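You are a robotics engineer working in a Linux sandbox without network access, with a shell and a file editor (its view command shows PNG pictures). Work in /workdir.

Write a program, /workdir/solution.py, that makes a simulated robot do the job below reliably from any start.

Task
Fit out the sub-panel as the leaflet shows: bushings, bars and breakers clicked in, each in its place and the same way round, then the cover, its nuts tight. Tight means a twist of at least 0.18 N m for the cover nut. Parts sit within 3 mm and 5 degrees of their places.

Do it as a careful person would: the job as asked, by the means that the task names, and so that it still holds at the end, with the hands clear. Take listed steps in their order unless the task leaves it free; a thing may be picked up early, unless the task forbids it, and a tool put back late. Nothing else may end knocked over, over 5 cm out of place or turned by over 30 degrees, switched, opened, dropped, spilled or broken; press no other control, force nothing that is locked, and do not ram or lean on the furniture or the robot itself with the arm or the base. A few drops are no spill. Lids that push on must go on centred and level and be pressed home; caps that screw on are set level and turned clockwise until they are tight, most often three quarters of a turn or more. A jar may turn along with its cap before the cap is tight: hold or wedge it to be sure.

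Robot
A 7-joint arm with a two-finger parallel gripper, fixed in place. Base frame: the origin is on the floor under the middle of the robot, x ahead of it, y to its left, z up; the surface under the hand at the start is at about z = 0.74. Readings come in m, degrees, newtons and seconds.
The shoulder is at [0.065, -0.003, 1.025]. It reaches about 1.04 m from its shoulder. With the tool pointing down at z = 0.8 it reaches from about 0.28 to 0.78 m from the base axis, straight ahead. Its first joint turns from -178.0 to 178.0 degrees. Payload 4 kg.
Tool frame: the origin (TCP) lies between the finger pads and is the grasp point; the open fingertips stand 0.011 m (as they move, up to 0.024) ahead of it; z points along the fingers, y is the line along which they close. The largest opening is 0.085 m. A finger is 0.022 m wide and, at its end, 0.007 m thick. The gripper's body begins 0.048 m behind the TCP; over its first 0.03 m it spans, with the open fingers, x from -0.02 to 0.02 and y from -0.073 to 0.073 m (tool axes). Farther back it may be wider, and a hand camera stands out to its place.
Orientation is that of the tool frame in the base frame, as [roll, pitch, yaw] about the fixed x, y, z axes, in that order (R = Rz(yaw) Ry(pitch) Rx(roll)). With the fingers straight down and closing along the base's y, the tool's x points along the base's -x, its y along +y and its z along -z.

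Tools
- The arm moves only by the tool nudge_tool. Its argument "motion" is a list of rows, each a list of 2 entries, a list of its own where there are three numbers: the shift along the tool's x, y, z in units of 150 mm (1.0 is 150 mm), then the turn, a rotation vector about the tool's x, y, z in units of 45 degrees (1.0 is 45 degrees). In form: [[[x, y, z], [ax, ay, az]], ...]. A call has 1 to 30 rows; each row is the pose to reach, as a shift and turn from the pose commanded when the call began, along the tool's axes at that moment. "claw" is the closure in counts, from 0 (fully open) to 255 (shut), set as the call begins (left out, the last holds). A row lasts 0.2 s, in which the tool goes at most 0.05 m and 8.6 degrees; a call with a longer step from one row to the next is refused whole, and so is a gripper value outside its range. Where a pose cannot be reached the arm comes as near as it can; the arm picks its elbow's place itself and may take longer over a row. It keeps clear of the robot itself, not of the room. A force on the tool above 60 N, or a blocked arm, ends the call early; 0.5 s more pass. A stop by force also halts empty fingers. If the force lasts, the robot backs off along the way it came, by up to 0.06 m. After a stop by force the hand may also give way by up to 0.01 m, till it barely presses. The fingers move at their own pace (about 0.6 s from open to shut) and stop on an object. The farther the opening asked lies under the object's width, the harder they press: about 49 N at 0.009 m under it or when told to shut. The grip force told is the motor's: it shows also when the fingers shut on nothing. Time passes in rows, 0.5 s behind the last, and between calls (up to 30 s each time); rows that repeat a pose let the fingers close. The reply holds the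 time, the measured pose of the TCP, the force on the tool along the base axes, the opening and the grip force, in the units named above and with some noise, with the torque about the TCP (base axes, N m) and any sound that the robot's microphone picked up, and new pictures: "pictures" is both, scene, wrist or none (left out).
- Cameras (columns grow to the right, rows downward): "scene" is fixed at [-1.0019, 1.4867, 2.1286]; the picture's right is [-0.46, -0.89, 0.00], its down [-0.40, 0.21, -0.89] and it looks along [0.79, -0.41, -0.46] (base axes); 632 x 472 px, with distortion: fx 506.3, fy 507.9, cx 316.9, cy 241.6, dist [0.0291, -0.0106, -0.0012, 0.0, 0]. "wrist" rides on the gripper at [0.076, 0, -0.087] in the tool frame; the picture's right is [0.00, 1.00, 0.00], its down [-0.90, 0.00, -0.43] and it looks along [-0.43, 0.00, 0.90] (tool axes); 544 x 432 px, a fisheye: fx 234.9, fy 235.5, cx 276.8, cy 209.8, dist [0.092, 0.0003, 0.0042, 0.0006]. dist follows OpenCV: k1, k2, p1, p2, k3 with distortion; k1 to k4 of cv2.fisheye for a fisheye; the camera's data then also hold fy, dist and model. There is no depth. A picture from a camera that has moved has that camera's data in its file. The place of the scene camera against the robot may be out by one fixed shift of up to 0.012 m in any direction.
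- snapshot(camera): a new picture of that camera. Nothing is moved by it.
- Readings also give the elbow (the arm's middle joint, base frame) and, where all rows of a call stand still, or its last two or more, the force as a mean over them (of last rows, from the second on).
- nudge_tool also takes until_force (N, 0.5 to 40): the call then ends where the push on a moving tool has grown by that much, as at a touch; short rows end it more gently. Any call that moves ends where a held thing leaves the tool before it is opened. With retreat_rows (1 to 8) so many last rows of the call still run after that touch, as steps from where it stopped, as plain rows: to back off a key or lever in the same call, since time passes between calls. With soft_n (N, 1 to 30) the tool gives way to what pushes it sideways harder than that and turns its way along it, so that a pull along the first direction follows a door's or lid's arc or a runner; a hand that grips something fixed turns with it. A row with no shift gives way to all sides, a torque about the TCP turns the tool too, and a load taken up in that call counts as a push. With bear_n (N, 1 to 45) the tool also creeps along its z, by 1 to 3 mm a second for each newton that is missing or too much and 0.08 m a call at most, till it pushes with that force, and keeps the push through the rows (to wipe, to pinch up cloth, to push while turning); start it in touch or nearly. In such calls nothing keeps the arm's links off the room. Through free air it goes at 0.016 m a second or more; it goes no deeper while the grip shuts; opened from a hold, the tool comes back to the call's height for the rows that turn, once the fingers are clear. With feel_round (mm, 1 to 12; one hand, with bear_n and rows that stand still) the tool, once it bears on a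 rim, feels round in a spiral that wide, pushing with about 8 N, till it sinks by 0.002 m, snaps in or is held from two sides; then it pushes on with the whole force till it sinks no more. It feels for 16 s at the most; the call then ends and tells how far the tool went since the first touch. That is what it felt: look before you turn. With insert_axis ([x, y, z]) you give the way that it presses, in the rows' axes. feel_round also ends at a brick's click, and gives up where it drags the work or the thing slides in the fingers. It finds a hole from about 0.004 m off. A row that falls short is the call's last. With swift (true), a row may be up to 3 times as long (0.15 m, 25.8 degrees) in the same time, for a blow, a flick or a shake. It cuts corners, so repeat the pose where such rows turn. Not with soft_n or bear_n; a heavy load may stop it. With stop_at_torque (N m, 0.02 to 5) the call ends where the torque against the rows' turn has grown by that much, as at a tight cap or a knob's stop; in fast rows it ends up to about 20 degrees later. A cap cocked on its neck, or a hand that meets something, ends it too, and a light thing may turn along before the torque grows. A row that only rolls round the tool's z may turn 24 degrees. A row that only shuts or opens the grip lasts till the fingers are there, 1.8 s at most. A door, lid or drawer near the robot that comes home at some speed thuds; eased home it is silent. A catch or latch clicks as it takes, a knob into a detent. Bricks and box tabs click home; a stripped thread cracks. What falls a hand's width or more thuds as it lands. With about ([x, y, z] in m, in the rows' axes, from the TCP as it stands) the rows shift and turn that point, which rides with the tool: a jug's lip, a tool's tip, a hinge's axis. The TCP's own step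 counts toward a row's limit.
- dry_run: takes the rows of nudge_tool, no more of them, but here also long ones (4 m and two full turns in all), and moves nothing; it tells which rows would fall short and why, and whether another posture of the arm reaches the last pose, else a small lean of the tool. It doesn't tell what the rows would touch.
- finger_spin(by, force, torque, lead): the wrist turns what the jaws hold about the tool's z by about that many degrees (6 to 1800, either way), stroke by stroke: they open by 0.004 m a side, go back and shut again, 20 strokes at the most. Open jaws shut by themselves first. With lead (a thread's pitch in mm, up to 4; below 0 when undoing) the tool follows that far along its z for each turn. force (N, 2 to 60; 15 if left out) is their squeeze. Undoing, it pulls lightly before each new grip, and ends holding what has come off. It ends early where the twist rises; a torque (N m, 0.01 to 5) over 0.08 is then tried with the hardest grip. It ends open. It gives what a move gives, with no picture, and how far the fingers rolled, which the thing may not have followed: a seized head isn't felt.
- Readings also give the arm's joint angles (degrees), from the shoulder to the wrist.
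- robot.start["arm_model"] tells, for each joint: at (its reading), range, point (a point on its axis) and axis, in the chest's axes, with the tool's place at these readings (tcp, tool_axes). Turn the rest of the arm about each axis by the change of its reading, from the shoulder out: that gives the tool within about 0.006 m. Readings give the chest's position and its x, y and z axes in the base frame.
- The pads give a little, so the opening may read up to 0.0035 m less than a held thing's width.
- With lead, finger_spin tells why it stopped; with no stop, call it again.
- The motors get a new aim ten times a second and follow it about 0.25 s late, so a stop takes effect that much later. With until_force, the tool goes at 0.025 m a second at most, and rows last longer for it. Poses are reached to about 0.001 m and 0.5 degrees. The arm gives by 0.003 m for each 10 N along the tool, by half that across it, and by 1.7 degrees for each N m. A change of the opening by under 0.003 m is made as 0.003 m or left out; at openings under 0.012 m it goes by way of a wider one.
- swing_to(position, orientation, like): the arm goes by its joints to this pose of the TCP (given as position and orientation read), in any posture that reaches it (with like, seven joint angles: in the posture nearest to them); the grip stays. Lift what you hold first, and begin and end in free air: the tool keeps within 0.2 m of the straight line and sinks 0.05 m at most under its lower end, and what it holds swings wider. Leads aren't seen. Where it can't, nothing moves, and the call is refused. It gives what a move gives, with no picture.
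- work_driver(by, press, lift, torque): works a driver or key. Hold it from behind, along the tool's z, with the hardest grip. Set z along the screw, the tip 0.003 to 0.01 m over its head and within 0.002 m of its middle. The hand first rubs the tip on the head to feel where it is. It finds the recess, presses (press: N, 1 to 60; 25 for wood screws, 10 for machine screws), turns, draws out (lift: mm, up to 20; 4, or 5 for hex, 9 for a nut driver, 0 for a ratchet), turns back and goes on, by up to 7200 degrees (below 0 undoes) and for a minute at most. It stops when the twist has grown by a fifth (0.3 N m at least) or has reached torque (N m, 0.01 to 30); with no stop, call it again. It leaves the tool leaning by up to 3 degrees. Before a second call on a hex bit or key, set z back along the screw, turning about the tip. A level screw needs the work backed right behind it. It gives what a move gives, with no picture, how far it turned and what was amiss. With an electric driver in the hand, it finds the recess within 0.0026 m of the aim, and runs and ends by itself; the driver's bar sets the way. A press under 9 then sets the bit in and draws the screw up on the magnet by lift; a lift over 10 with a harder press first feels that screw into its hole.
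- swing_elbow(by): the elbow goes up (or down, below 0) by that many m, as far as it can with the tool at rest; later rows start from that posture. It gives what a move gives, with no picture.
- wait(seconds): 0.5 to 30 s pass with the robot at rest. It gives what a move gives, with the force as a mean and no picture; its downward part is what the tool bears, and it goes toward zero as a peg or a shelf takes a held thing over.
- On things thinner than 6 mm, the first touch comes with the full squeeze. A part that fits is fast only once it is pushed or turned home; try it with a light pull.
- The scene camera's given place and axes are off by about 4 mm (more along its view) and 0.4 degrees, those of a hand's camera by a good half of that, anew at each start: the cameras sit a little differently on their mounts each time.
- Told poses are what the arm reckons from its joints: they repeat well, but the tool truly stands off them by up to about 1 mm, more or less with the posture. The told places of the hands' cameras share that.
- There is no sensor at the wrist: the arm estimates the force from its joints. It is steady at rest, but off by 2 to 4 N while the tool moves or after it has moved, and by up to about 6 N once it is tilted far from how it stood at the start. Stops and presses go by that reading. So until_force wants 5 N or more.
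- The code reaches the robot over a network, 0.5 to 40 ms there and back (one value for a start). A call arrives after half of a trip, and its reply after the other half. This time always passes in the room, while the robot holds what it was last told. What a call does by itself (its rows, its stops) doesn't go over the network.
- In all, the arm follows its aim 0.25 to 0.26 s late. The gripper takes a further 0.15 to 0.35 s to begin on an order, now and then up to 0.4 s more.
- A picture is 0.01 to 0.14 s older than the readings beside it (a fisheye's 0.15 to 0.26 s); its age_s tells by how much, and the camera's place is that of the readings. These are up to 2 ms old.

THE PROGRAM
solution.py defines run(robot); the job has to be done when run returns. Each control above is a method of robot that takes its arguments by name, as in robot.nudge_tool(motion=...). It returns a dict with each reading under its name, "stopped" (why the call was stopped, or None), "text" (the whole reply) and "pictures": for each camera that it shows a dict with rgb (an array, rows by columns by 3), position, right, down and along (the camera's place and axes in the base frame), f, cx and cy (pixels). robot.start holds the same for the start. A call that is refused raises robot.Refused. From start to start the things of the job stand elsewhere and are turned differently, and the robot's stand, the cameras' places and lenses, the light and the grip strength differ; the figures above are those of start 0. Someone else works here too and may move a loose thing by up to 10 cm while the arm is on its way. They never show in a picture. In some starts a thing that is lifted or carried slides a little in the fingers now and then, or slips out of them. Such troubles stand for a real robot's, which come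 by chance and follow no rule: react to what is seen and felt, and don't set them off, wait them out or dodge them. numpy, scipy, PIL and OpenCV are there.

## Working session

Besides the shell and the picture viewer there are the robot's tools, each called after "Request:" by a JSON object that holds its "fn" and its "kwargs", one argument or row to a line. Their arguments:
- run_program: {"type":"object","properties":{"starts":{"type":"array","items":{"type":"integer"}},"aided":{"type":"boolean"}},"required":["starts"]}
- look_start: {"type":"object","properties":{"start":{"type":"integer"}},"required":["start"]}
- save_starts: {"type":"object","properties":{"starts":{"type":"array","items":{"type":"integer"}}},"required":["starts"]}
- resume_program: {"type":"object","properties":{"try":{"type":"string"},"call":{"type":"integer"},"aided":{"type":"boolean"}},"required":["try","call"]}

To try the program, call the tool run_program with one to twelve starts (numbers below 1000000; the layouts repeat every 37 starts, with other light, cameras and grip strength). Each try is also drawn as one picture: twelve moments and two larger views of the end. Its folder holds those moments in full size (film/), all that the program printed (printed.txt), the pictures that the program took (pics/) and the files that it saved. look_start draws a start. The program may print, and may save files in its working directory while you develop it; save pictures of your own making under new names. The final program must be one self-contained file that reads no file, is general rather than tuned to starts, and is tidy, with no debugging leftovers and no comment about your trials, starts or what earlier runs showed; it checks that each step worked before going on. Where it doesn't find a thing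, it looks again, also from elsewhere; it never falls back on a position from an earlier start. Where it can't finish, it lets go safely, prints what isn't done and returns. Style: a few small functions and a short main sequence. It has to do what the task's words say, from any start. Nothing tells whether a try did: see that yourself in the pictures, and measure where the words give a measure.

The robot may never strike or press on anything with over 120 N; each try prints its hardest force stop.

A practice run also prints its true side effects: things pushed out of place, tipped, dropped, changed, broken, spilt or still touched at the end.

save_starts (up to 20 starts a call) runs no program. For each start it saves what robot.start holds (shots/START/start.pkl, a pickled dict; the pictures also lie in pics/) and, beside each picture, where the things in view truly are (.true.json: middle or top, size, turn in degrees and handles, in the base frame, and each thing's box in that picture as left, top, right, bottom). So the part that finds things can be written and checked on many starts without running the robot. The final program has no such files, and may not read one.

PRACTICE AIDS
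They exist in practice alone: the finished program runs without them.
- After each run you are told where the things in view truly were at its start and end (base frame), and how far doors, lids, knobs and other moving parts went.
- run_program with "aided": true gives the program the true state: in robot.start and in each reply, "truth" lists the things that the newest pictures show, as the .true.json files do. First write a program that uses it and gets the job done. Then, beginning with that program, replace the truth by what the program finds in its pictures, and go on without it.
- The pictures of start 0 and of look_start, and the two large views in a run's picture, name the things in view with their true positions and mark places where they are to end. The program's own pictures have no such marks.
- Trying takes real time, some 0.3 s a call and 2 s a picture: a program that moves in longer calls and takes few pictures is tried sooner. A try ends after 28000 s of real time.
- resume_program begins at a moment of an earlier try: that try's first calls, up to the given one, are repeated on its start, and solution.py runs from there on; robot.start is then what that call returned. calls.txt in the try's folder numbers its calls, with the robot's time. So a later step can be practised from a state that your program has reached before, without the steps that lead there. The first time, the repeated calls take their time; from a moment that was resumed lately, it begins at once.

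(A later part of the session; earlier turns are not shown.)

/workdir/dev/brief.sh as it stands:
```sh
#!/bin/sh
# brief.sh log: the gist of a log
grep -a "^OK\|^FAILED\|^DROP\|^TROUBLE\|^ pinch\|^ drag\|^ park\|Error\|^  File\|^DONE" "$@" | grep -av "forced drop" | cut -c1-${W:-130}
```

Request:
{"fn": "run_program", "kwargs": {
  "starts": [49,50,51,52,53,54,55,56,57,58,59,60]
}}

```text
start 49: the program ran to its end; ended at 2899 s after 1233 calls; force stops 0; side effects: none; picture: runs/024_start49/film.png
truly, at the start (base frame, m): sub-panel can middle [0.613, 0.152, 0.781], turned -89.0 degrees; panel cover middle [0.589, 0.504, 0.766], turned 4.0 degrees; double breaker middle [0.719, -0.177, 0.765], turned -26.0 degrees; lighting breaker middle [0.615, -0.125, 0.787], turned -90.0 degrees; cover nut middle [0.394, 0.618, 0.747], turned 96.0 degrees; arc fault breaker middle [0.615, -0.021, 0.787], turned -90.0 degrees; outlet breaker middle [0.403, -0.32, 0.752], turned -24.0 degrees; lighting breaker middle [0.508, -0.027, 0.787], turned -90.0 degrees; cable bushing middle [0.428, -0.182, 0.759], turned 49.0 degrees; outlet breaker middle [0.541, -0.293, 0.756], turned -86.0 degrees; arc fault breaker middle [0.615, -0.177, 0.787], turned -90.0 degrees; ground bar middle [0.48, -0.203, 0.756], turned -90.0 degrees; neutral bar middle [0.533, -0.161, 0.752], turned -41.0 degrees; cable bushing middle [0.395, -0.018, 0.759], turned -99.0 degrees; cable bushing middle [0.412, -0.125, 0.764], turned -90.0 degrees; cover nut middle [0.407, 0.424, 0.753], turned -94.0 degrees
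truly, at the end (base frame, m): sub-panel can middle [0.614, 0.153, 0.781], turned -90.0 degrees; panel cover middle [0.614, 0.153, 0.821], turned -89.0 degrees; double breaker middle [0.614, 0.229, 0.793], turned -89.0 degrees; lighting breaker middle [0.614, 0.191, 0.793], turned -90.0 degrees; cover nut middle [0.708, 0.046, 0.819], turned 76.0 degrees; arc fault breaker middle [0.615, 0.064, 0.793], turned -89.0 degrees; outlet breaker middle [0.615, 0.141, 0.793], turned -89.0 degrees; lighting breaker middle [0.615, 0.115, 0.793], turned -90.0 degrees; outlet breaker middle [0.615, 0.09, 0.793], turned -90.0 degrees; arc fault breaker middle [0.614, 0.166, 0.793], turned -90.0 degrees; cover nut middle [0.707, 0.262, 0.819], turned 164.0 degrees; cover nut middle [0.522, 0.045, 0.819], turned -80.0 degrees; cover nut middle [0.521, 0.261, 0.819], turned -47.0 degrees; sub-panel leaflet middle [0.912, 0.237, 0.873], turned -104.0 degrees; breaker board middle [0.519, -0.115, 0.748], turned -91.0 degrees

start 50: the program ran to its end; ended at 2556 s after 1151 calls; force stops 0; side effects: none; picture: runs/024_start50/film.png
truly, at the start (base frame, m): sub-panel can middle [0.61, 0.02, 0.781], turned -90.0 degrees; panel cover middle [0.595, 0.33, 0.769], turned 30.0 degrees; double breaker middle [0.508, -0.253, 0.787], turned -90.0 degrees; lighting breaker middle [0.739, -0.339, 0.752], turned 173.0 degrees; cover nut middle [0.41, 0.425, 0.753], turned 30.0 degrees; arc fault breaker middle [0.615, -0.171, 0.787], turned -90.0 degrees; outlet breaker middle [0.616, -0.453, 0.752], turned 87.0 degrees; lighting breaker middle [0.508, -0.177, 0.787], turned -90.0 degrees; cable bushing middle [0.412, -0.355, 0.764], turned -90.0 degrees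; outlet breaker middle [0.615, -0.223, 0.787], turned -90.0 degrees; arc fault breaker middle [0.615, -0.327, 0.787], turned -90.0 degrees; ground bar middle [0.488, -0.369, 0.752], turned -28.0 degrees; neutral bar middle [0.712, -0.25, 0.746], turned 39.0 degrees; cable bushing middle [0.412, -0.195, 0.764], turned -90.0 degrees; cable bushing middle [0.419, -0.308, 0.759], turned 61.0 degrees; cover nut middle [0.403, 0.285, 0.753], turned -90.0 degrees
truly, at the end (base frame, m): sub-panel can middle [0.61, 0.02, 0.781], turned -90.0 degrees; panel cover middle [0.611, 0.02, 0.821], turned -90.0 degrees; double breaker middle [0.61, 0.096, 0.793], turned -90.0 degrees; lighting breaker middle [0.61, -0.018, 0.793], turned -90.0 degrees; cover nut middle [0.703, -0.088, 0.819], turned 16.0 degrees; arc fault breaker middle [0.61, 0.033, 0.793], turned -90.0 degrees; outlet breaker middle [0.61, -0.044, 0.793], turned -90.0 degrees; lighting breaker middle [0.61, 0.058, 0.793], turned -91.0 degrees; outlet breaker middle [0.61, 0.007, 0.793], turned -90.0 degrees; arc fault breaker middle [0.61, -0.069, 0.793], turned -90.0 degrees; cover nut middle [0.517, -0.088, 0.819], turned 159.0 degrees; cover nut middle [0.517, 0.128, 0.819], turned -46.0 degrees; cover nut middle [0.703, 0.128, 0.819], turned 162.0 degrees; sub-panel leaflet middle [0.91, 0.018, 0.873], turned -81.0 degrees; breaker board middle [0.52, -0.275, 0.748], turned -90.0 degrees

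start 51: the program ran to its end; ended at 1330 s after 454 calls; force stops 0; side effects: none; picture: runs/024_start51/film.png
truly, at the start (base frame, m): sub-panel can middle [0.711, 0.173, 0.781], turned -88.0 degrees; panel cover middle [0.713, 0.522, 0.769], turned -74.0 degrees; double breaker middle [0.608, -0.103, 0.787], turned -90.0 degrees; lighting breaker middle [0.813, -0.091, 0.752], turned -7.0 degrees; cover nut middle [0.503, 0.555, 0.753], turned -90.0 degrees; arc fault breaker middle [0.806, -0.303, 0.752], turned -112.0 degrees; outlet breaker middle [0.585, -0.305, 0.752], turned 91.0 degrees; lighting breaker middle [0.608, -0.027, 0.787], turned -90.0 degrees; cable bushing middle [0.497, -0.175, 0.759], turned -30.0 degrees; outlet breaker middle [0.715, -0.073, 0.787], turned -90.0 degrees; arc fault breaker middle [0.715, -0.177, 0.787], turned -90.0 degrees; ground bar middle [0.55, -0.11, 0.752], turned 87.0 degrees; neutral bar middle [0.6, -0.204, 0.752], turned 124.0 degrees; cable bushing middle [0.512, -0.045, 0.764], turned -90.0 degrees; cable bushing middle [0.706, -0.122, 0.76], turned -33.0 degrees; cover nut middle [0.503, 0.435, 0.753], turned -90.0 degrees
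truly, at the end (base frame, m): sub-panel can middle [0.711, 0.173, 0.781], turned -88.0 degrees; panel cover middle [0.713, 0.522, 0.769], turned -74.0 degrees; double breaker middle [0.608, -0.103, 0.787], turned -90.0 degrees; lighting breaker middle [0.813, -0.091, 0.752], turned -7.0 degrees; cover nut middle [0.503, 0.555, 0.753], turned -90.0 degrees; arc fault breaker middle [0.806, -0.303, 0.752], turned -112.0 degrees; outlet breaker middle [0.585, -0.305, 0.752], turned 91.0 degrees; outlet breaker middle [0.715, -0.072, 0.787], turned -90.0 degrees; arc fault breaker middle [0.714, -0.134, 0.777], turned -84.0 degrees; neutral bar middle [0.6, -0.204, 0.752], turned 124.0 degrees; cable bushing middle [0.632, 0.23, 0.771], turned -172.0 degrees; cover nut middle [0.503, 0.435, 0.753], turned -90.0 degrees; cover nut middle [0.516, 0.515, 0.753], turned 2.0 degrees; cover nut middle [0.512, 0.636, 0.747], turned -91.0 degrees; panel cover board middle [0.62, 0.465, 0.749], turned -90.0 degrees
Stopped: no bushing was found. Not done: bushing, ground bar, neutral bar, double breaker, lighting breaker, arc fault breaker, outlet breaker, lighting breaker, outlet breaker, arc fault breaker, cover, nut, nut, nut, nut.

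start 52: the program ran to its end; ended at 2081 s after 929 calls; force stops 0; side effects: none; picture: runs/024_start52/film.png
truly, at the start (base frame, m): sub-panel can middle [0.602, 0.159, 0.781], turned -89.0 degrees; panel cover middle [0.609, 0.444, 0.769], turned 14.0 degrees; double breaker middle [0.508, -0.103, 0.787], turned -90.0 degrees; lighting breaker middle [0.712, -0.09, 0.752], turned -94.0 degrees; cover nut middle [0.404, 0.58, 0.754], turned 37.0 degrees; arc fault breaker middle [0.615, -0.021, 0.787], turned -90.0 degrees; outlet breaker middle [0.621, -0.299, 0.78], turned -108.0 degrees; lighting breaker middle [0.508, -0.027, 0.787], turned -90.0 degrees; cable bushing middle [0.412, -0.205, 0.764], turned -90.0 degrees; outlet breaker middle [0.615, -0.073, 0.787], turned -90.0 degrees; arc fault breaker middle [0.615, -0.177, 0.787], turned -90.0 degrees; ground bar middle [0.48, -0.203, 0.756], turned -90.0 degrees; neutral bar middle [0.535, -0.203, 0.756], turned -90.0 degrees; cable bushing middle [0.421, -0.075, 0.76], turned 62.0 degrees; cable bushing middle [0.412, -0.125, 0.764], turned -90.0 degrees; cover nut middle [0.483, 0.618, 0.747], turned 170.0 degrees
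truly, at the end (base frame, m): sub-panel can middle [0.602, 0.159, 0.781], turned -89.0 degrees; panel cover middle [0.602, 0.159, 0.821], turned -89.0 degrees; double breaker middle [0.601, 0.235, 0.793], turned -89.0 degrees; lighting breaker middle [0.603, 0.121, 0.793], turned -89.0 degrees; cover nut middle [0.511, 0.049, 0.819], turned 102.0 degrees; arc fault breaker middle [0.604, 0.07, 0.793], turned -89.0 degrees; outlet breaker middle [0.603, 0.095, 0.793], turned -89.0 degrees; lighting breaker middle [0.602, 0.197, 0.793], turned -90.0 degrees; outlet breaker middle [0.602, 0.146, 0.793], turned -89.0 degrees; arc fault breaker middle [0.602, 0.172, 0.793], turned -89.0 degrees; cover nut middle [0.697, 0.052, 0.819], turned 160.0 degrees; cover nut middle [0.508, 0.265, 0.819], turned 150.0 degrees; cover nut middle [0.693, 0.268, 0.819], turned -170.0 degrees; sub-panel leaflet middle [0.89, 0.248, 0.873], turned -96.0 degrees; breaker board middle [0.52, -0.125, 0.748], turned -90.0 degrees

start 53: the program ran to its end; ended at 2505 s after 1119 calls; force stops 0; side effects: none; picture: runs/024_start53/film.png
truly, at the start (base frame, m): sub-panel can middle [0.614, 0.126, 0.781], turned -93.0 degrees; panel cover middle [0.598, 0.441, 0.769], turned -14.0 degrees; double breaker middle [0.502, -0.149, 0.787], turned -93.0 degrees; lighting breaker middle [0.608, -0.176, 0.787], turned -93.0 degrees; cover nut middle [0.397, 0.569, 0.747], turned -121.0 degrees; arc fault breaker middle [0.613, -0.073, 0.787], turned -93.0 degrees; outlet breaker middle [0.616, -0.342, 0.756], turned -93.0 degrees; lighting breaker middle [0.505, -0.073, 0.787], turned -93.0 degrees; cable bushing middle [0.463, -0.229, 0.759], turned 23.0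 degrees; outlet breaker middle [0.61, -0.124, 0.787], turned -93.0 degrees; arc fault breaker middle [0.605, -0.228, 0.787], turned -93.0 degrees; ground bar middle [0.72, -0.238, 0.746], turned -84.0 degrees; neutral bar middle [0.407, -0.278, 0.752], turned -174.0 degrees; cable bushing middle [0.4, -0.12, 0.761], turned -161.0 degrees; cable bushing middle [0.391, -0.2, 0.759], turned -122.0 degrees; cover nut middle [0.409, 0.389, 0.753], turned -85.0 degrees
truly, at the end (base frame, m): sub-panel can middle [0.613, 0.126, 0.781], turned -93.0 degrees; panel cover middle [0.612, 0.126, 0.821], turned -93.0 degrees; double breaker middle [0.617, 0.202, 0.793], turned -93.0 degrees; lighting breaker middle [0.611, 0.088, 0.793], turned -93.0 degrees; cover nut middle [0.7, 0.013, 0.819], turned 8.0 degrees; arc fault breaker middle [0.609, 0.037, 0.793], turned -94.0 degrees; outlet breaker middle [0.61, 0.062, 0.793], turned -93.0 degrees; lighting breaker middle [0.615, 0.164, 0.793], turned -93.0 degrees; outlet breaker middle [0.613, 0.113, 0.793], turned -93.0 degrees; arc fault breaker middle [0.614, 0.138, 0.793], turned -93.0 degrees; cover nut middle [0.515, 0.023, 0.819], turned -17.0 degrees; cover nut middle [0.712, 0.229, 0.819], turned 65.0 degrees; cover nut middle [0.526, 0.238, 0.819], turned -28.0 degrees; sub-panel leaflet middle [0.888, 0.164, 0.873], turned -97.0 degrees; breaker board middle [0.513, -0.172, 0.748], turned -93.0 degrees

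start 54: the program ran to its end; ended at 1051 s after 402 calls; force stops 0; side effects: none; picture: runs/024_start54/film.png
truly, at the start (base frame, m): sub-panel can middle [0.61, 0.12, 0.781], turned -90.0 degrees; panel cover middle [0.599, 0.502, 0.768], turned -106.0 degrees; double breaker middle [0.508, -0.156, 0.787], turned -89.0 degrees; lighting breaker middle [0.711, -0.226, 0.756], turned -20.0 degrees; cover nut middle [0.4, 0.506, 0.753], turned -89.0 degrees; arc fault breaker middle [0.614, -0.073, 0.787], turned -89.0 degrees; outlet breaker middle [0.607, -0.343, 0.756], turned -90.0 degrees; lighting breaker middle [0.507, -0.08, 0.787], turned -89.0 degrees; cable bushing middle [0.472, -0.277, 0.759], turned -92.0 degrees; outlet breaker middle [0.474, -0.362, 0.752], turned 23.0 degrees; arc fault breaker middle [0.623, -0.209, 0.786], turned 158.0 degrees; ground bar middle [0.478, -0.225, 0.752], turned -30.0 degrees; neutral bar middle [0.536, -0.256, 0.756], turned -89.0 degrees; cable bushing middle [0.412, -0.099, 0.764], turned -89.0 degrees; cable bushing middle [0.412, -0.221, 0.759], turned 20.0 degrees; cover nut middle [0.42, 0.563, 0.75], turned -147.0 degrees
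truly, at the end (base frame, m): sub-panel can middle [0.61, 0.12, 0.781], turned -90.0 degrees; panel cover middle [0.599, 0.502, 0.768], turned -106.0 degrees; double breaker middle [0.508, -0.156, 0.787], turned -89.0 degrees; lighting breaker middle [0.712, -0.226, 0.756], turned -18.0 degrees; cover nut middle [0.4, 0.506, 0.753], turned -89.0 degrees; arc fault breaker middle [0.614, -0.073, 0.787], turned -89.0 degrees; outlet breaker middle [0.607, -0.343, 0.756], turned -90.0 degrees; lighting breaker middle [0.507, -0.08, 0.787], turned -89.0 degrees; cable bushing middle [0.687, -0.352, 0.753], turned -60.0 degrees; outlet breaker middle [0.474, -0.362, 0.752], turned 23.0 degrees; arc fault breaker middle [0.623, -0.209, 0.786], turned 158.0 degrees; ground bar middle [0.478, -0.225, 0.752], turned -30.0 degrees; neutral bar middle [0.538, -0.259, 0.756], turned -88.0 degrees; cable bushing middle [0.533, 0.18, 0.771], turned 104.0 degrees; cable bushing middle [0.533, 0.12, 0.771], turned -157.0 degrees; cover nut middle [0.42, 0.563, 0.75], turned -147.0 degrees
Stopped: the hand met something on its way down. Not done: bushing, ground bar, neutral bar, double breaker, lighting breaker, arc fault breaker, outlet breaker, lighting breaker, outlet breaker, arc fault breaker, cover, nut, nut, nut, nut.

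start 55: the program ran to its end; ended at 1910 s after 861 calls; force stops 0; side effects: none; picture: runs/024_start55/film.png
truly, at the start (base frame, m): sub-panel can middle [0.633, 0.114, 0.781], turned 9.0 degrees; panel cover middle [0.645, 0.39, 0.769], turned -5.0 degrees; double breaker middle [0.558, -0.153, 0.787], turned -90.0 degrees; lighting breaker middle [0.776, -0.246, 0.752], turned 94.0 degrees; cover nut middle [0.446, 0.394, 0.753], turned -96.0 degrees; arc fault breaker middle [0.665, -0.071, 0.787], turned -90.0 degrees; outlet breaker middle [0.665, -0.279, 0.787], turned -90.0 degrees; lighting breaker middle [0.549, -0.371, 0.752], turned 79.0 degrees; cable bushing middle [0.44, -0.231, 0.76], turned -11.0 degrees; outlet breaker middle [0.665, -0.123, 0.787], turned -90.0 degrees; arc fault breaker middle [0.665, -0.227, 0.787], turned -90.0 degrees; ground bar middle [0.53, -0.253, 0.756], turned -90.0 degrees; neutral bar middle [0.585, -0.253, 0.756], turned -90.0 degrees; cable bushing middle [0.462, -0.095, 0.764], turned -90.0 degrees; cable bushing middle [0.735, -0.145, 0.757], turned 97.0 degrees; cover nut middle [0.439, 0.45, 0.753], turned -62.0 degrees
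truly, at the end (base frame, m): sub-panel can middle [0.634, 0.111, 0.781], turned 9.0 degrees; panel cover middle [0.654, 0.388, 0.769], turned -5.0 degrees; double breaker middle [0.559, 0.099, 0.793], turned 9.0 degrees; lighting breaker middle [0.672, 0.117, 0.793], turned 9.0 degrees; cover nut middle [0.446, 0.394, 0.753], turned -96.0 degrees; arc fault breaker middle [0.621, 0.109, 0.793], turned 9.0 degrees; outlet breaker middle [0.697, 0.121, 0.793], turned 9.0 degrees; lighting breaker middle [0.596, 0.105, 0.793], turned 9.0 degrees; cable bushing middle [0.705, 0.045, 0.771], turned 178.0 degrees; outlet breaker middle [0.646, 0.113, 0.793], turned 9.0 degrees; arc fault breaker middle [0.722, 0.125, 0.793], turned 9.0 degrees; ground bar middle [0.67, 0.186, 0.78], turned -171.0 degrees; neutral bar middle [0.576, 0.171, 0.78], turned -171.0 degrees; cable bushing middle [0.587, 0.026, 0.771], turned -119.0 degrees; cable bushing middle [0.646, 0.035, 0.771], turned 65.0 degrees; cover nut middle [0.439, 0.45, 0.753], turned -62.0 degrees
Stopped: the can is not where it was. Not done: cover, nut, nut, nut, nut.

start 56: the program ran to its end; ended at 2806 s after 1250 calls; force stops 0; side effects: none; picture: runs/024_start56/film.png
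truly, at the start (base frame, m): sub-panel can middle [0.713, 0.064, 0.781], turned -84.0 degrees; panel cover middle [0.671, 0.378, 0.769], turned 93.0 degrees; double breaker middle [0.608, -0.203, 0.787], turned -90.0 degrees; lighting breaker middle [0.817, -0.283, 0.752], turned -15.0 degrees; cover nut middle [0.517, 0.476, 0.753], turned -96.0 degrees; arc fault breaker middle [0.715, -0.121, 0.787], turned -90.0 degrees; outlet breaker middle [0.729, -0.398, 0.752], turned -117.0 degrees; lighting breaker middle [0.608, -0.127, 0.787], turned -90.0 degrees; cable bushing middle [0.804, -0.169, 0.753], turned -175.0 degrees; outlet breaker middle [0.715, -0.173, 0.787], turned -90.0 degrees; arc fault breaker middle [0.715, -0.277, 0.787], turned -90.0 degrees; ground bar middle [0.58, -0.303, 0.756], turned -90.0 degrees; neutral bar middle [0.635, -0.303, 0.756], turned -90.0 degrees; cable bushing middle [0.512, -0.145, 0.764], turned -90.0 degrees; cable bushing middle [0.525, -0.336, 0.759], turned 86.0 degrees; cover nut middle [0.503, 0.371, 0.753], turned -9.0 degrees
truly, at the end (base frame, m): sub-panel can middle [0.712, 0.064, 0.781], turned -84.0 degrees; panel cover middle [0.711, 0.065, 0.821], turned -84.0 degrees; double breaker middle [0.704, 0.14, 0.793], turned -84.0 degrees; lighting breaker middle [0.716, 0.026, 0.793], turned -84.0 degrees; cover nut middle [0.608, 0.162, 0.819], turned -29.0 degrees; arc fault breaker middle [0.721, -0.024, 0.793], turned -85.0 degrees; outlet breaker middle [0.718, 0.001, 0.793], turned -84.0 degrees; lighting breaker middle [0.708, 0.102, 0.793], turned -84.0 degrees; outlet breaker middle [0.713, 0.051, 0.793], turned -84.0 degrees; arc fault breaker middle [0.71, 0.077, 0.793], turned -85.0 degrees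; cover nut middle [0.63, -0.053, 0.819], turned -112.0 degrees; cover nut middle [0.793, 0.181, 0.819], turned -4.0 degrees; cover nut middle [0.815, -0.034, 0.819], turned 151.0 degrees; breaker board middle [0.62, -0.225, 0.748], turned -90.0 degrees; sub-panel leaflet middle [1.012, 0.136, 0.873], turned -99.0 degrees

start 57: the program ran to its end; ended at 2371 s after 1075 calls; force stops 0; side effects: none; picture: runs/024_start57/film.png
truly, at the start (base frame, m): sub-panel can middle [0.542, 0.119, 0.781], turned 15.0 degrees; panel cover middle [0.519, 0.455, 0.769], turned 156.0 degrees; double breaker middle [0.448, -0.155, 0.787], turned -91.0 degrees; lighting breaker middle [0.554, -0.179, 0.787], turned -91.0 degrees; cover nut middle [0.34, 0.537, 0.753], turned -105.0 degrees; arc fault breaker middle [0.557, -0.075, 0.787], turned -91.0 degrees; outlet breaker middle [0.552, -0.283, 0.787], turned -91.0 degrees; lighting breaker middle [0.449, -0.079, 0.787], turned -91.0 degrees; cable bushing middle [0.37, -0.219, 0.759], turned 45.0 degrees; outlet breaker middle [0.432, -0.342, 0.756], turned -92.0 degrees; arc fault breaker middle [0.553, -0.231, 0.787], turned -91.0 degrees; ground bar middle [0.417, -0.254, 0.756], turned -91.0 degrees; neutral bar middle [0.668, -0.206, 0.746], turned 12.0 degrees; cable bushing middle [0.388, -0.061, 0.759], turned -171.0 degrees; cable bushing middle [0.387, -0.165, 0.759], turned 101.0 degrees; cover nut middle [0.348, 0.391, 0.753], turned -86.0 degrees
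truly, at the end (base frame, m): sub-panel can middle [0.542, 0.119, 0.781], turned 16.0 degrees; panel cover middle [0.542, 0.118, 0.821], turned 16.0 degrees; double breaker middle [0.469, 0.098, 0.793], turned 16.0 degrees; lighting breaker middle [0.579, 0.129, 0.793], turned 16.0 degrees; cover nut middle [0.463, 0.0, 0.819], turned 139.0 degrees; arc fault breaker middle [0.628, 0.142, 0.793], turned 16.0 degrees; outlet breaker middle [0.554, 0.122, 0.793], turned 16.0 degrees; lighting breaker middle [0.505, 0.109, 0.793], turned 16.0 degrees; outlet breaker middle [0.603, 0.136, 0.793], turned 16.0 degrees; arc fault breaker middle [0.53, 0.115, 0.793], turned 16.0 degrees; cover nut middle [0.671, 0.058, 0.819], turned -53.0 degrees; cover nut middle [0.621, 0.237, 0.819], turned -144.0 degrees; cover nut middle [0.413, 0.179, 0.819], turned 110.0 degrees; sub-panel leaflet middle [0.845, 0.106, 0.873], turned -78.0 degrees; panel cover board middle [0.463, 0.429, 0.749], turned -86.0 degrees

start 58: the program ran to its end; ended at 2820 s after 1243 calls; force stops 0; side effects: none; picture: runs/024_start58/film.png
truly, at the start (base frame, m): sub-panel can middle [0.532, 0.127, 0.781], turned 81.0 degrees; panel cover middle [0.549, 0.501, 0.767], turned 160.0 degrees; double breaker middle [0.458, -0.153, 0.787], turned -90.0 degrees; lighting breaker middle [0.565, -0.175, 0.787], turned -90.0 degrees; cover nut middle [0.344, 0.565, 0.747], turned 119.0 degrees; arc fault breaker middle [0.565, -0.071, 0.787], turned -90.0 degrees; outlet breaker middle [0.577, -0.344, 0.756], turned -102.0 degrees; lighting breaker middle [0.458, -0.077, 0.787], turned -90.0 degrees; cable bushing middle [0.343, -0.221, 0.759], turned 21.0 degrees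; outlet breaker middle [0.458, -0.366, 0.752], turned -85.0 degrees; arc fault breaker middle [0.674, -0.215, 0.752], turned -167.0 degrees; ground bar middle [0.43, -0.253, 0.756], turned -90.0 degrees; neutral bar middle [0.567, -0.238, 0.752], turned 81.0 degrees; cable bushing middle [0.373, -0.126, 0.759], turned -167.0 degrees; cable bushing middle [0.653, -0.134, 0.753], turned 11.0 degrees; cover nut middle [0.353, 0.385, 0.753], turned -90.0 degrees
truly, at the end (base frame, m): sub-panel can middle [0.533, 0.127, 0.781], turned 81.0 degrees; panel cover middle [0.534, 0.127, 0.821], turned 81.0 degrees; double breaker middle [0.52, 0.051, 0.793], turned 81.0 degrees; lighting breaker middle [0.539, 0.164, 0.793], turned 81.0 degrees; cover nut middle [0.458, 0.248, 0.819], turned -100.0 degrees; arc fault breaker middle [0.53, 0.114, 0.793], turned 81.0 degrees; outlet breaker middle [0.543, 0.189, 0.793], turned 81.0 degrees; lighting breaker middle [0.526, 0.089, 0.793], turned 80.0 degrees; outlet breaker middle [0.535, 0.139, 0.793], turned 80.0 degrees; arc fault breaker middle [0.547, 0.214, 0.793], turned 80.0 degrees; cover nut middle [0.642, 0.218, 0.819], turned -48.0 degrees; cover nut middle [0.423, 0.035, 0.819], turned -117.0 degrees; cover nut middle [0.607, 0.005, 0.819], turned 136.0 degrees; panel cover board middle [0.47, 0.415, 0.749], turned -90.0 degrees; sub-panel leaflet middle [0.86, 0.194, 0.873], turned -83.0 degrees; breaker board middle [0.47, -0.175, 0.748], turned -90.0 degrees

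start 59: the program ran to its end; ended at 2545 s after 1073 calls; force stops 0; side effects: none; picture: runs/024_start59/film.png
truly, at the start (base frame, m): sub-panel can middle [0.569, 0.12, 0.781], turned -93.0 degrees; panel cover middle [0.607, 0.415, 0.769], turned -164.0 degrees; double breaker middle [0.508, -0.153, 0.787], turned -90.0 degrees; lighting breaker middle [0.615, -0.175, 0.787], turned -90.0 degrees; cover nut middle [0.387, 0.52, 0.754], turned -164.0 degrees; arc fault breaker middle [0.627, -0.345, 0.756], turned -90.0 degrees; outlet breaker middle [0.615, -0.279, 0.787], turned -90.0 degrees; lighting breaker middle [0.508, -0.077, 0.787], turned -90.0 degrees; cable bushing middle [0.412, -0.255, 0.764], turned -90.0 degrees; outlet breaker middle [0.615, -0.123, 0.787], turned -90.0 degrees; arc fault breaker middle [0.533, -0.252, 0.758], turned 176.0 degrees; ground bar middle [0.48, -0.253, 0.756], turned -90.0 degrees; neutral bar middle [0.715, -0.205, 0.746], turned -109.0 degrees; cable bushing middle [0.412, -0.095, 0.764], turned -90.0 degrees; cable bushing middle [0.412, -0.175, 0.764], turned -90.0 degrees; cover nut middle [0.403, 0.385, 0.753], turned -90.0 degrees
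truly, at the end (base frame, m): sub-panel can middle [0.568, 0.12, 0.781], turned -93.0 degrees; panel cover middle [0.567, 0.121, 0.821], turned -93.0 degrees; double breaker middle [0.572, 0.196, 0.793], turned -93.0 degrees; lighting breaker middle [0.57, 0.158, 0.793], turned -93.0 degrees; cover nut middle [0.47, 0.017, 0.819], turned -35.0 degrees; arc fault breaker middle [0.564, 0.032, 0.793], turned -93.0 degrees; outlet breaker middle [0.568, 0.108, 0.793], turned -93.0 degrees; lighting breaker middle [0.566, 0.082, 0.793], turned -93.0 degrees; outlet breaker middle [0.565, 0.057, 0.793], turned -93.0 degrees; arc fault breaker middle [0.569, 0.133, 0.793], turned -93.0 degrees; cover nut middle [0.656, 0.008, 0.819], turned -180.0 degrees; cover nut middle [0.666, 0.224, 0.819], turned 126.0 degrees; cover nut middle [0.481, 0.233, 0.819], turned -46.0 degrees; breaker board middle [0.52, -0.175, 0.748], turned -90.0 degrees; sub-panel leaflet middle [0.913, 0.131, 0.873], turned -95.0 degrees

start 60: the program ran to its end; ended at 2741 s after 1202 calls; force stops 0; side effects: none; picture: runs/024_start60/film.png
truly, at the start (base frame, m): sub-panel can middle [0.472, 0.487, 0.781], turned -42.0 degrees; panel cover middle [0.128, 0.807, 0.763], turned -141.0 degrees; double breaker middle [0.604, 0.252, 0.787], turned -45.0 degrees; lighting breaker middle [0.819, 0.349, 0.752], turned -168.0 degrees; cover nut middle [0.094, 0.657, 0.754], turned -48.0 degrees; arc fault breaker middle [0.622, 0.385, 0.787], turned -45.0 degrees; outlet breaker middle [0.77, 0.136, 0.752], turned 45.0 degrees; lighting breaker middle [0.55, 0.306, 0.787], turned -45.0 degrees; cable bushing middle [0.607, 0.111, 0.764], turned -45.0 degrees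; outlet breaker middle [0.659, 0.348, 0.787], turned -45.0 degrees; arc fault breaker middle [0.732, 0.274, 0.787], turned -45.0 degrees; ground bar middle [0.654, 0.161, 0.756], turned -45.0 degrees; neutral bar middle [0.693, 0.199, 0.756], turned -45.0 degrees; cable bushing middle [0.52, 0.185, 0.759], turned 38.0 degrees; cable bushing middle [0.589, 0.163, 0.759], turned -170.0 degrees; cover nut middle [0.194, 0.589, 0.753], turned -40.0 degrees
truly, at the end (base frame, m): sub-panel can middle [0.471, 0.486, 0.781], turned -42.0 degrees; panel cover middle [0.47, 0.486, 0.821], turned -42.0 degrees; double breaker middle [0.415, 0.538, 0.793], turned -42.0 degrees; lighting breaker middle [0.499, 0.461, 0.793], turned -42.0 degrees; cover nut middle [0.614, 0.482, 0.819], turned -162.0 degrees; arc fault breaker middle [0.462, 0.495, 0.793], turned -42.0 degrees; outlet breaker middle [0.518, 0.444, 0.793], turned -42.0 degrees; lighting breaker middle [0.443, 0.512, 0.793], turned -42.0 degrees; outlet breaker middle [0.48, 0.478, 0.793], turned -42.0 degrees; arc fault breaker middle [0.537, 0.426, 0.793], turned -42.0 degrees; cover nut middle [0.454, 0.628, 0.819], turned -119.0 degrees; cover nut middle [0.488, 0.345, 0.819], turned 23.0 degrees; cover nut middle [0.329, 0.49, 0.819], turned 161.0 degrees; breaker board middle [0.615, 0.255, 0.748], turned -44.0 degrees; sub-panel leaflet middle [0.64, 0.74, 0.873], turned -41.0 degrees
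```

```bash
cd /workdir; for s in $(seq 49 60); do echo "== $s"; W=100 dev/brief.sh runs/024_start$s/log.txt; done
```

```text
== 49
TROUBLE call 104: a part slipped out of the fingers 
TROUBLE call 225: the bushing is not where it was 
TROUBLE call 328: the neutral bar did not go into its place 
DONE call 1230 t 2895.5
== 50
TROUBLE call 525: a part slipped out of the fingers 
DONE call 1148 t 2552.5
== 51
TROUBLE call 106: a part slipped out of the fingers 
TROUBLE call 149: the hand met something on its way down 
TROUBLE call 162: the hand met something on its way down 
TROUBLE call 236: no bushing was found 
TROUBLE call 270: no bushing was found 
TROUBLE call 308: no bushing was found 
TROUBLE call 344: no bushing was found 
TROUBLE call 378: no bushing was found 
TROUBLE call 415: no bushing was found 
TROUBLE call 451: no bushing was found 
== 52
TROUBLE call 349: the hand met something on its way down 
DONE call 926 t 2077.9
== 53
DONE call 1116 t 2500.4
== 54
TROUBLE call 89: the hand met something on its way down 
TROUBLE call 109: the bushing is not where it was 
TROUBLE call 120: the bushing is not where it was 
TROUBLE call 141: the hand met something on its way down 
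TROUBLE call 201: the bushing has shifted in the fingers 
TROUBLE call 232: the hand met something on its way down 
TROUBLE call 260: the hand met something on its way down 
TROUBLE call 287: the hand met something on its way down 
TROUBLE call 314: the hand met something on its way down 
TROUBLE call 341: the hand met something on its way down 
TROUBLE call 368: the hand met something on its way down 
TROUBLE call 395: the hand met something on its way down 
== 55
TROUBLE call 496: a part slipped out of the fingers 
TROUBLE call 521: the lighting breaker is not where it was 
TROUBLE call 538: the lighting breaker is not where it was 
TROUBLE call 675: the can is not where it was 
TROUBLE call 704: the can is not where it was 
TROUBLE call 734: the can is not where it was 
TROUBLE call 763: the can is not where it was 
TROUBLE call 793: the can is not where it was 
TROUBLE call 824: the can is not where it was 
TROUBLE call 854: the can is not where it was 
== 56
TROUBLE call 59: a part slipped out of the fingers 
TROUBLE call 111: a part slipped out of the fingers 
TROUBLE call 347: a part slipped out of the fingers 
TROUBLE call 348: a part slipped out of the fingers 
TROUBLE call 432: a part slipped out of the fingers 
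TROUBLE call 474: a part slipped out of the fingers 
TROUBLE call 1116: the nut is not where it was 
DONE call 1247 t 2802.3
== 57
DONE call 1072 t 2367.4
== 58
TROUBLE call 143: a part slipped out of the fingers 
TROUBLE call 342: a part slipped out of the fingers 
DONE call 1240 t 2816.0
== 59
TROUBLE call 64: a part slipped out of the fingers 
TROUBLE call 401: a part slipped out of the fingers 
DONE call 1070 t 2541.7
== 60
TROUBLE call 149: a part slipped out of the fingers 
TROUBLE call 268: the neutral bar is not where it was 
DONE call 1199 t 2736.9
```

```bash
cd /workdir; ls; wc -l src/*; cat dev/brief.sh; cat src/z_job.py
```

```text
build.sh
data
dev
lib.py
pics
runs
shots
solution.py
src
start0
tmp
   101 src/a_geom.py
   202 src/b_shapes.py
   195 src/c_vision.py
   371 src/d_search.py
   185 src/e_arm.py
   326 src/f_plan.py
   296 src/g_world.py
   303 src/h_hands.py
   156 src/z_job.py
  2135 total
#!/bin/sh
# brief.sh log: the gist of a log
grep -a "^OK\|^FAILED\|^DROP\|^TROUBLE\|^ pinch\|^ drag\|^ park\|Error\|^  File\|^DONE" "$@" | grep -av "forced drop" | cut -c1-${W:-130}


# ---------------------------------------------------------------- the job

# The leaflet's steps: what goes where, in millimetres in the can's frame, and what makes it fast.
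STEPS = (
    [("bushing", (x, SOCKET_Y, 12), press_home) for x in SOCKET_X]
    + [("ground bar", (HOLDER_X, HOLDER_Y, 30), press_home), ("neutral bar", (-HOLDER_X, HOLDER_Y, 30), press_home)]
    + [("double breaker", (SLOT_X[:2].mean(), 0, 12), press_home)]
    + [(f"{kind} breaker", (x, 0, 12), press_home)
       for kind, x in zip(("lighting", "arc fault", "outlet", "lighting", "outlet", "arc fault"), SLOT_X[2:])]
    + [("cover", (0, 0, 70), check_cover)]
    + [("nut", (x, y, 72), tighten) for x, y in STUDS])


def clear_around(work, thing):
    """Move the nearest neighbour of a thing out of the way; true if there was one that could be moved."""
    for other in sorted(work.loose(), key=lambda other: norm(other.centre - thing.centre)):
        near = norm(other.centre - thing.centre) < 0.12 and work.in_can(other) == work.in_can(thing)
        if near and other is not thing and other.kind != "cover" and other in work.things and (other := work.inspect(other)):
            terrain = work.terrain(other)
            terrain.reserved = thing.centre
            move = Move(other, None, terrain)
            note(" park", other.kind, move.cost)  #dbg
            if np.isfinite(move.cost) and take(work, other, move):
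                put_down(work, move.put @ inverse(move.grasp))
                return True
    return False


def rescue(work, thing):
    """Get a thing out of a tight spot: with whatever grasp there is room for, or else by dragging."""
    pinch = Pinch(thing, work.terrain(thing))
    note(" pinch", pinch.cost, getattr(pinch, "width", 0))  #dbg
    if not np.isfinite(pinch.cost):
        drag(work, thing)
    elif take(work, thing, pinch):
        set_aside(work)


def bring(work, kind, seat):
    """Bring a part one move nearer to its seat."""
    thing = work.inspect(work.find(kind))
    if not thing:
        return
    can = on_bench(work.can.pose)
    move = Move(thing, can @ seat, work.terrain(thing))
    note(" move", kind, "call", work.arm.calls, "t", work.arm.reading["t"], "cost", move.cost, move.last, "w", move.width * 1000, "tilt", 180 - lean(move.take), 180 - lean(move.put), move.play * 1000, move.put[:3, 3] * 1000)  #dbg
    if not np.isfinite(move.cost):
        if not clear_around(work, thing):
            rescue(work, thing)
    elif not take(work, thing, move):
        if gap(thing.pose, can @ seat)[0] > 0.008:
            raise Trouble(f"the {kind} is stuck")
        work.seat(thing, seat, kind != "nut")
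    elif move.last:
        insert(work, inverse(can) @ move.put @ inverse(move.grasp))
    else:
        put_down(work, move.put @ inverse(move.grasp))


def advance(work, kind, place, fasten):
    """Do the next thing that a step needs; true once its part is fast in its seat."""
    seat = shift(*np.divide(place, 1000))
    thing = next((thing for thing, other in work.fitted.items() if gap(other, seat)[0] < 0.001), None)
    if not thing:
        bring(work, kind, seat)
    elif not thing.fast:
        fasten(work, thing)
        thing.fast = True
    return bool(thing)


def recover(work, trouble=None, again=False):
    """After a mishap: stop pushing, set down what the hand still holds, and lift the hand clear.

    If that has failed before, the part is set down right where it is.
    """
    arm = work.arm
    arm.stay(4)
    if arm.force[2] > 8:
        ease(arm)
    if work.held and arm.opening < work.width - 0.005:
        note("  lost", work.held.kind, arm.pose[:3, 3] * 1000)  #dbg
        work.held.pose = arm.pose @ inverse(work.grasp)
        work.lose(work.held)
        work.held = None
    if work.held and again:
        arm.sink(shift(z=BENCH_Z - arm.aim[2, 3]) @ arm.aim)
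        work.held.flat = False
        let_go(work)
    if not work.held:
        arm.grip(max(arm.opening + 0.008, 0.02))
    if isinstance(trouble, FellShort):
        work.stand_back()
    work.rise()
    if isinstance(trouble, CanMoved):
        work.find_can()
    if work.held:
        set_aside(work)


def persist(work, tries, action, *arguments):
    """Repeat an action till it is done, recovering from mishaps on the way."""
    trouble, again, troubles = None, False, Counter()
    for _ in range(tries):
        try:
            if trouble:
                recover(work, trouble, again)
                trouble = None
            if action(work, *arguments):
                return
        except MISHAPS as error:
            note(f"TROUBLE call {work.arm.calls}: {error}", "" if isinstance(error, Trouble) else __import__("traceback").format_exc())  #dbg
            trouble, again = error, trouble is not None
            troubles[str(error)] += 1
            if troubles[str(error)] > 6:
                break
    raise trouble or Trouble("too many moves were needed")


def withdraw(work):
    """Empty the hand and take it well clear of the work."""
    for again in (False, True, True):
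        with suppress(*MISHAPS):
            recover(work, again=again)
            return work.arm.follow([within_reach(shift(z=0.08) @ work.arm.aim)])


def run(robot):
    work, left = Workplace(robot), list(STEPS)
    try:
        if "RESUME" in globals(): left = resume(work)  #dbg
        if "RESUME" in globals(): work.survey, Workplace.survey = None, lambda work: True  #dbg
        persist(work, 3, Workplace.survey)
        while left:
            if "QUICK" in globals() and len(left) == 4: left = [max(left, key=lambda s: norm(carry(work.can.pose, np.divide([s[1]], 1000))[0, :2]))]  #dbg
            keep(work, STEPS.index(left[0]))  #dbg
            persist(work, 50, advance, *left[0])
            left.pop(0)
        note("DONE call", work.arm.calls, "t", work.arm.reading["t"])  #dbg
    except MISHAPS as trouble:
        print(f"Stopped: {trouble}. Not done: {', '.join(kind for kind, _, _ in left)}.")
    withdraw(work)
def keep(work, step):  #dbg
    import pickle  #dbg
    note("STEP", step, "call", work.arm.calls, "t", work.arm.reading["t"])  #dbg
    pickle.dump((View.mount, [(t.kind, t.pose, work.fitted.get(t)) for t in work.things], work.bench, work.arm.calls), open(f"state{step}.pkl", "wb"))  #dbg
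def resume(work):  #dbg
    import pickle  #dbg
    View.mount, things, work.bench, work.arm.calls = pickle.load(open(RESUME[0], "rb"))  #dbg
    work.things = [Thing(k, p) for k, p, _ in things]  #dbg
    work.can = work.things[0]  #dbg
    work.fitted = {t: s for t, (_, _, s) in zip(work.things, things) if s is not None}  #dbg
    for t in work.fitted: t.fast = True  #dbg
    return STEPS[RESUME[1]:]  #dbg
```

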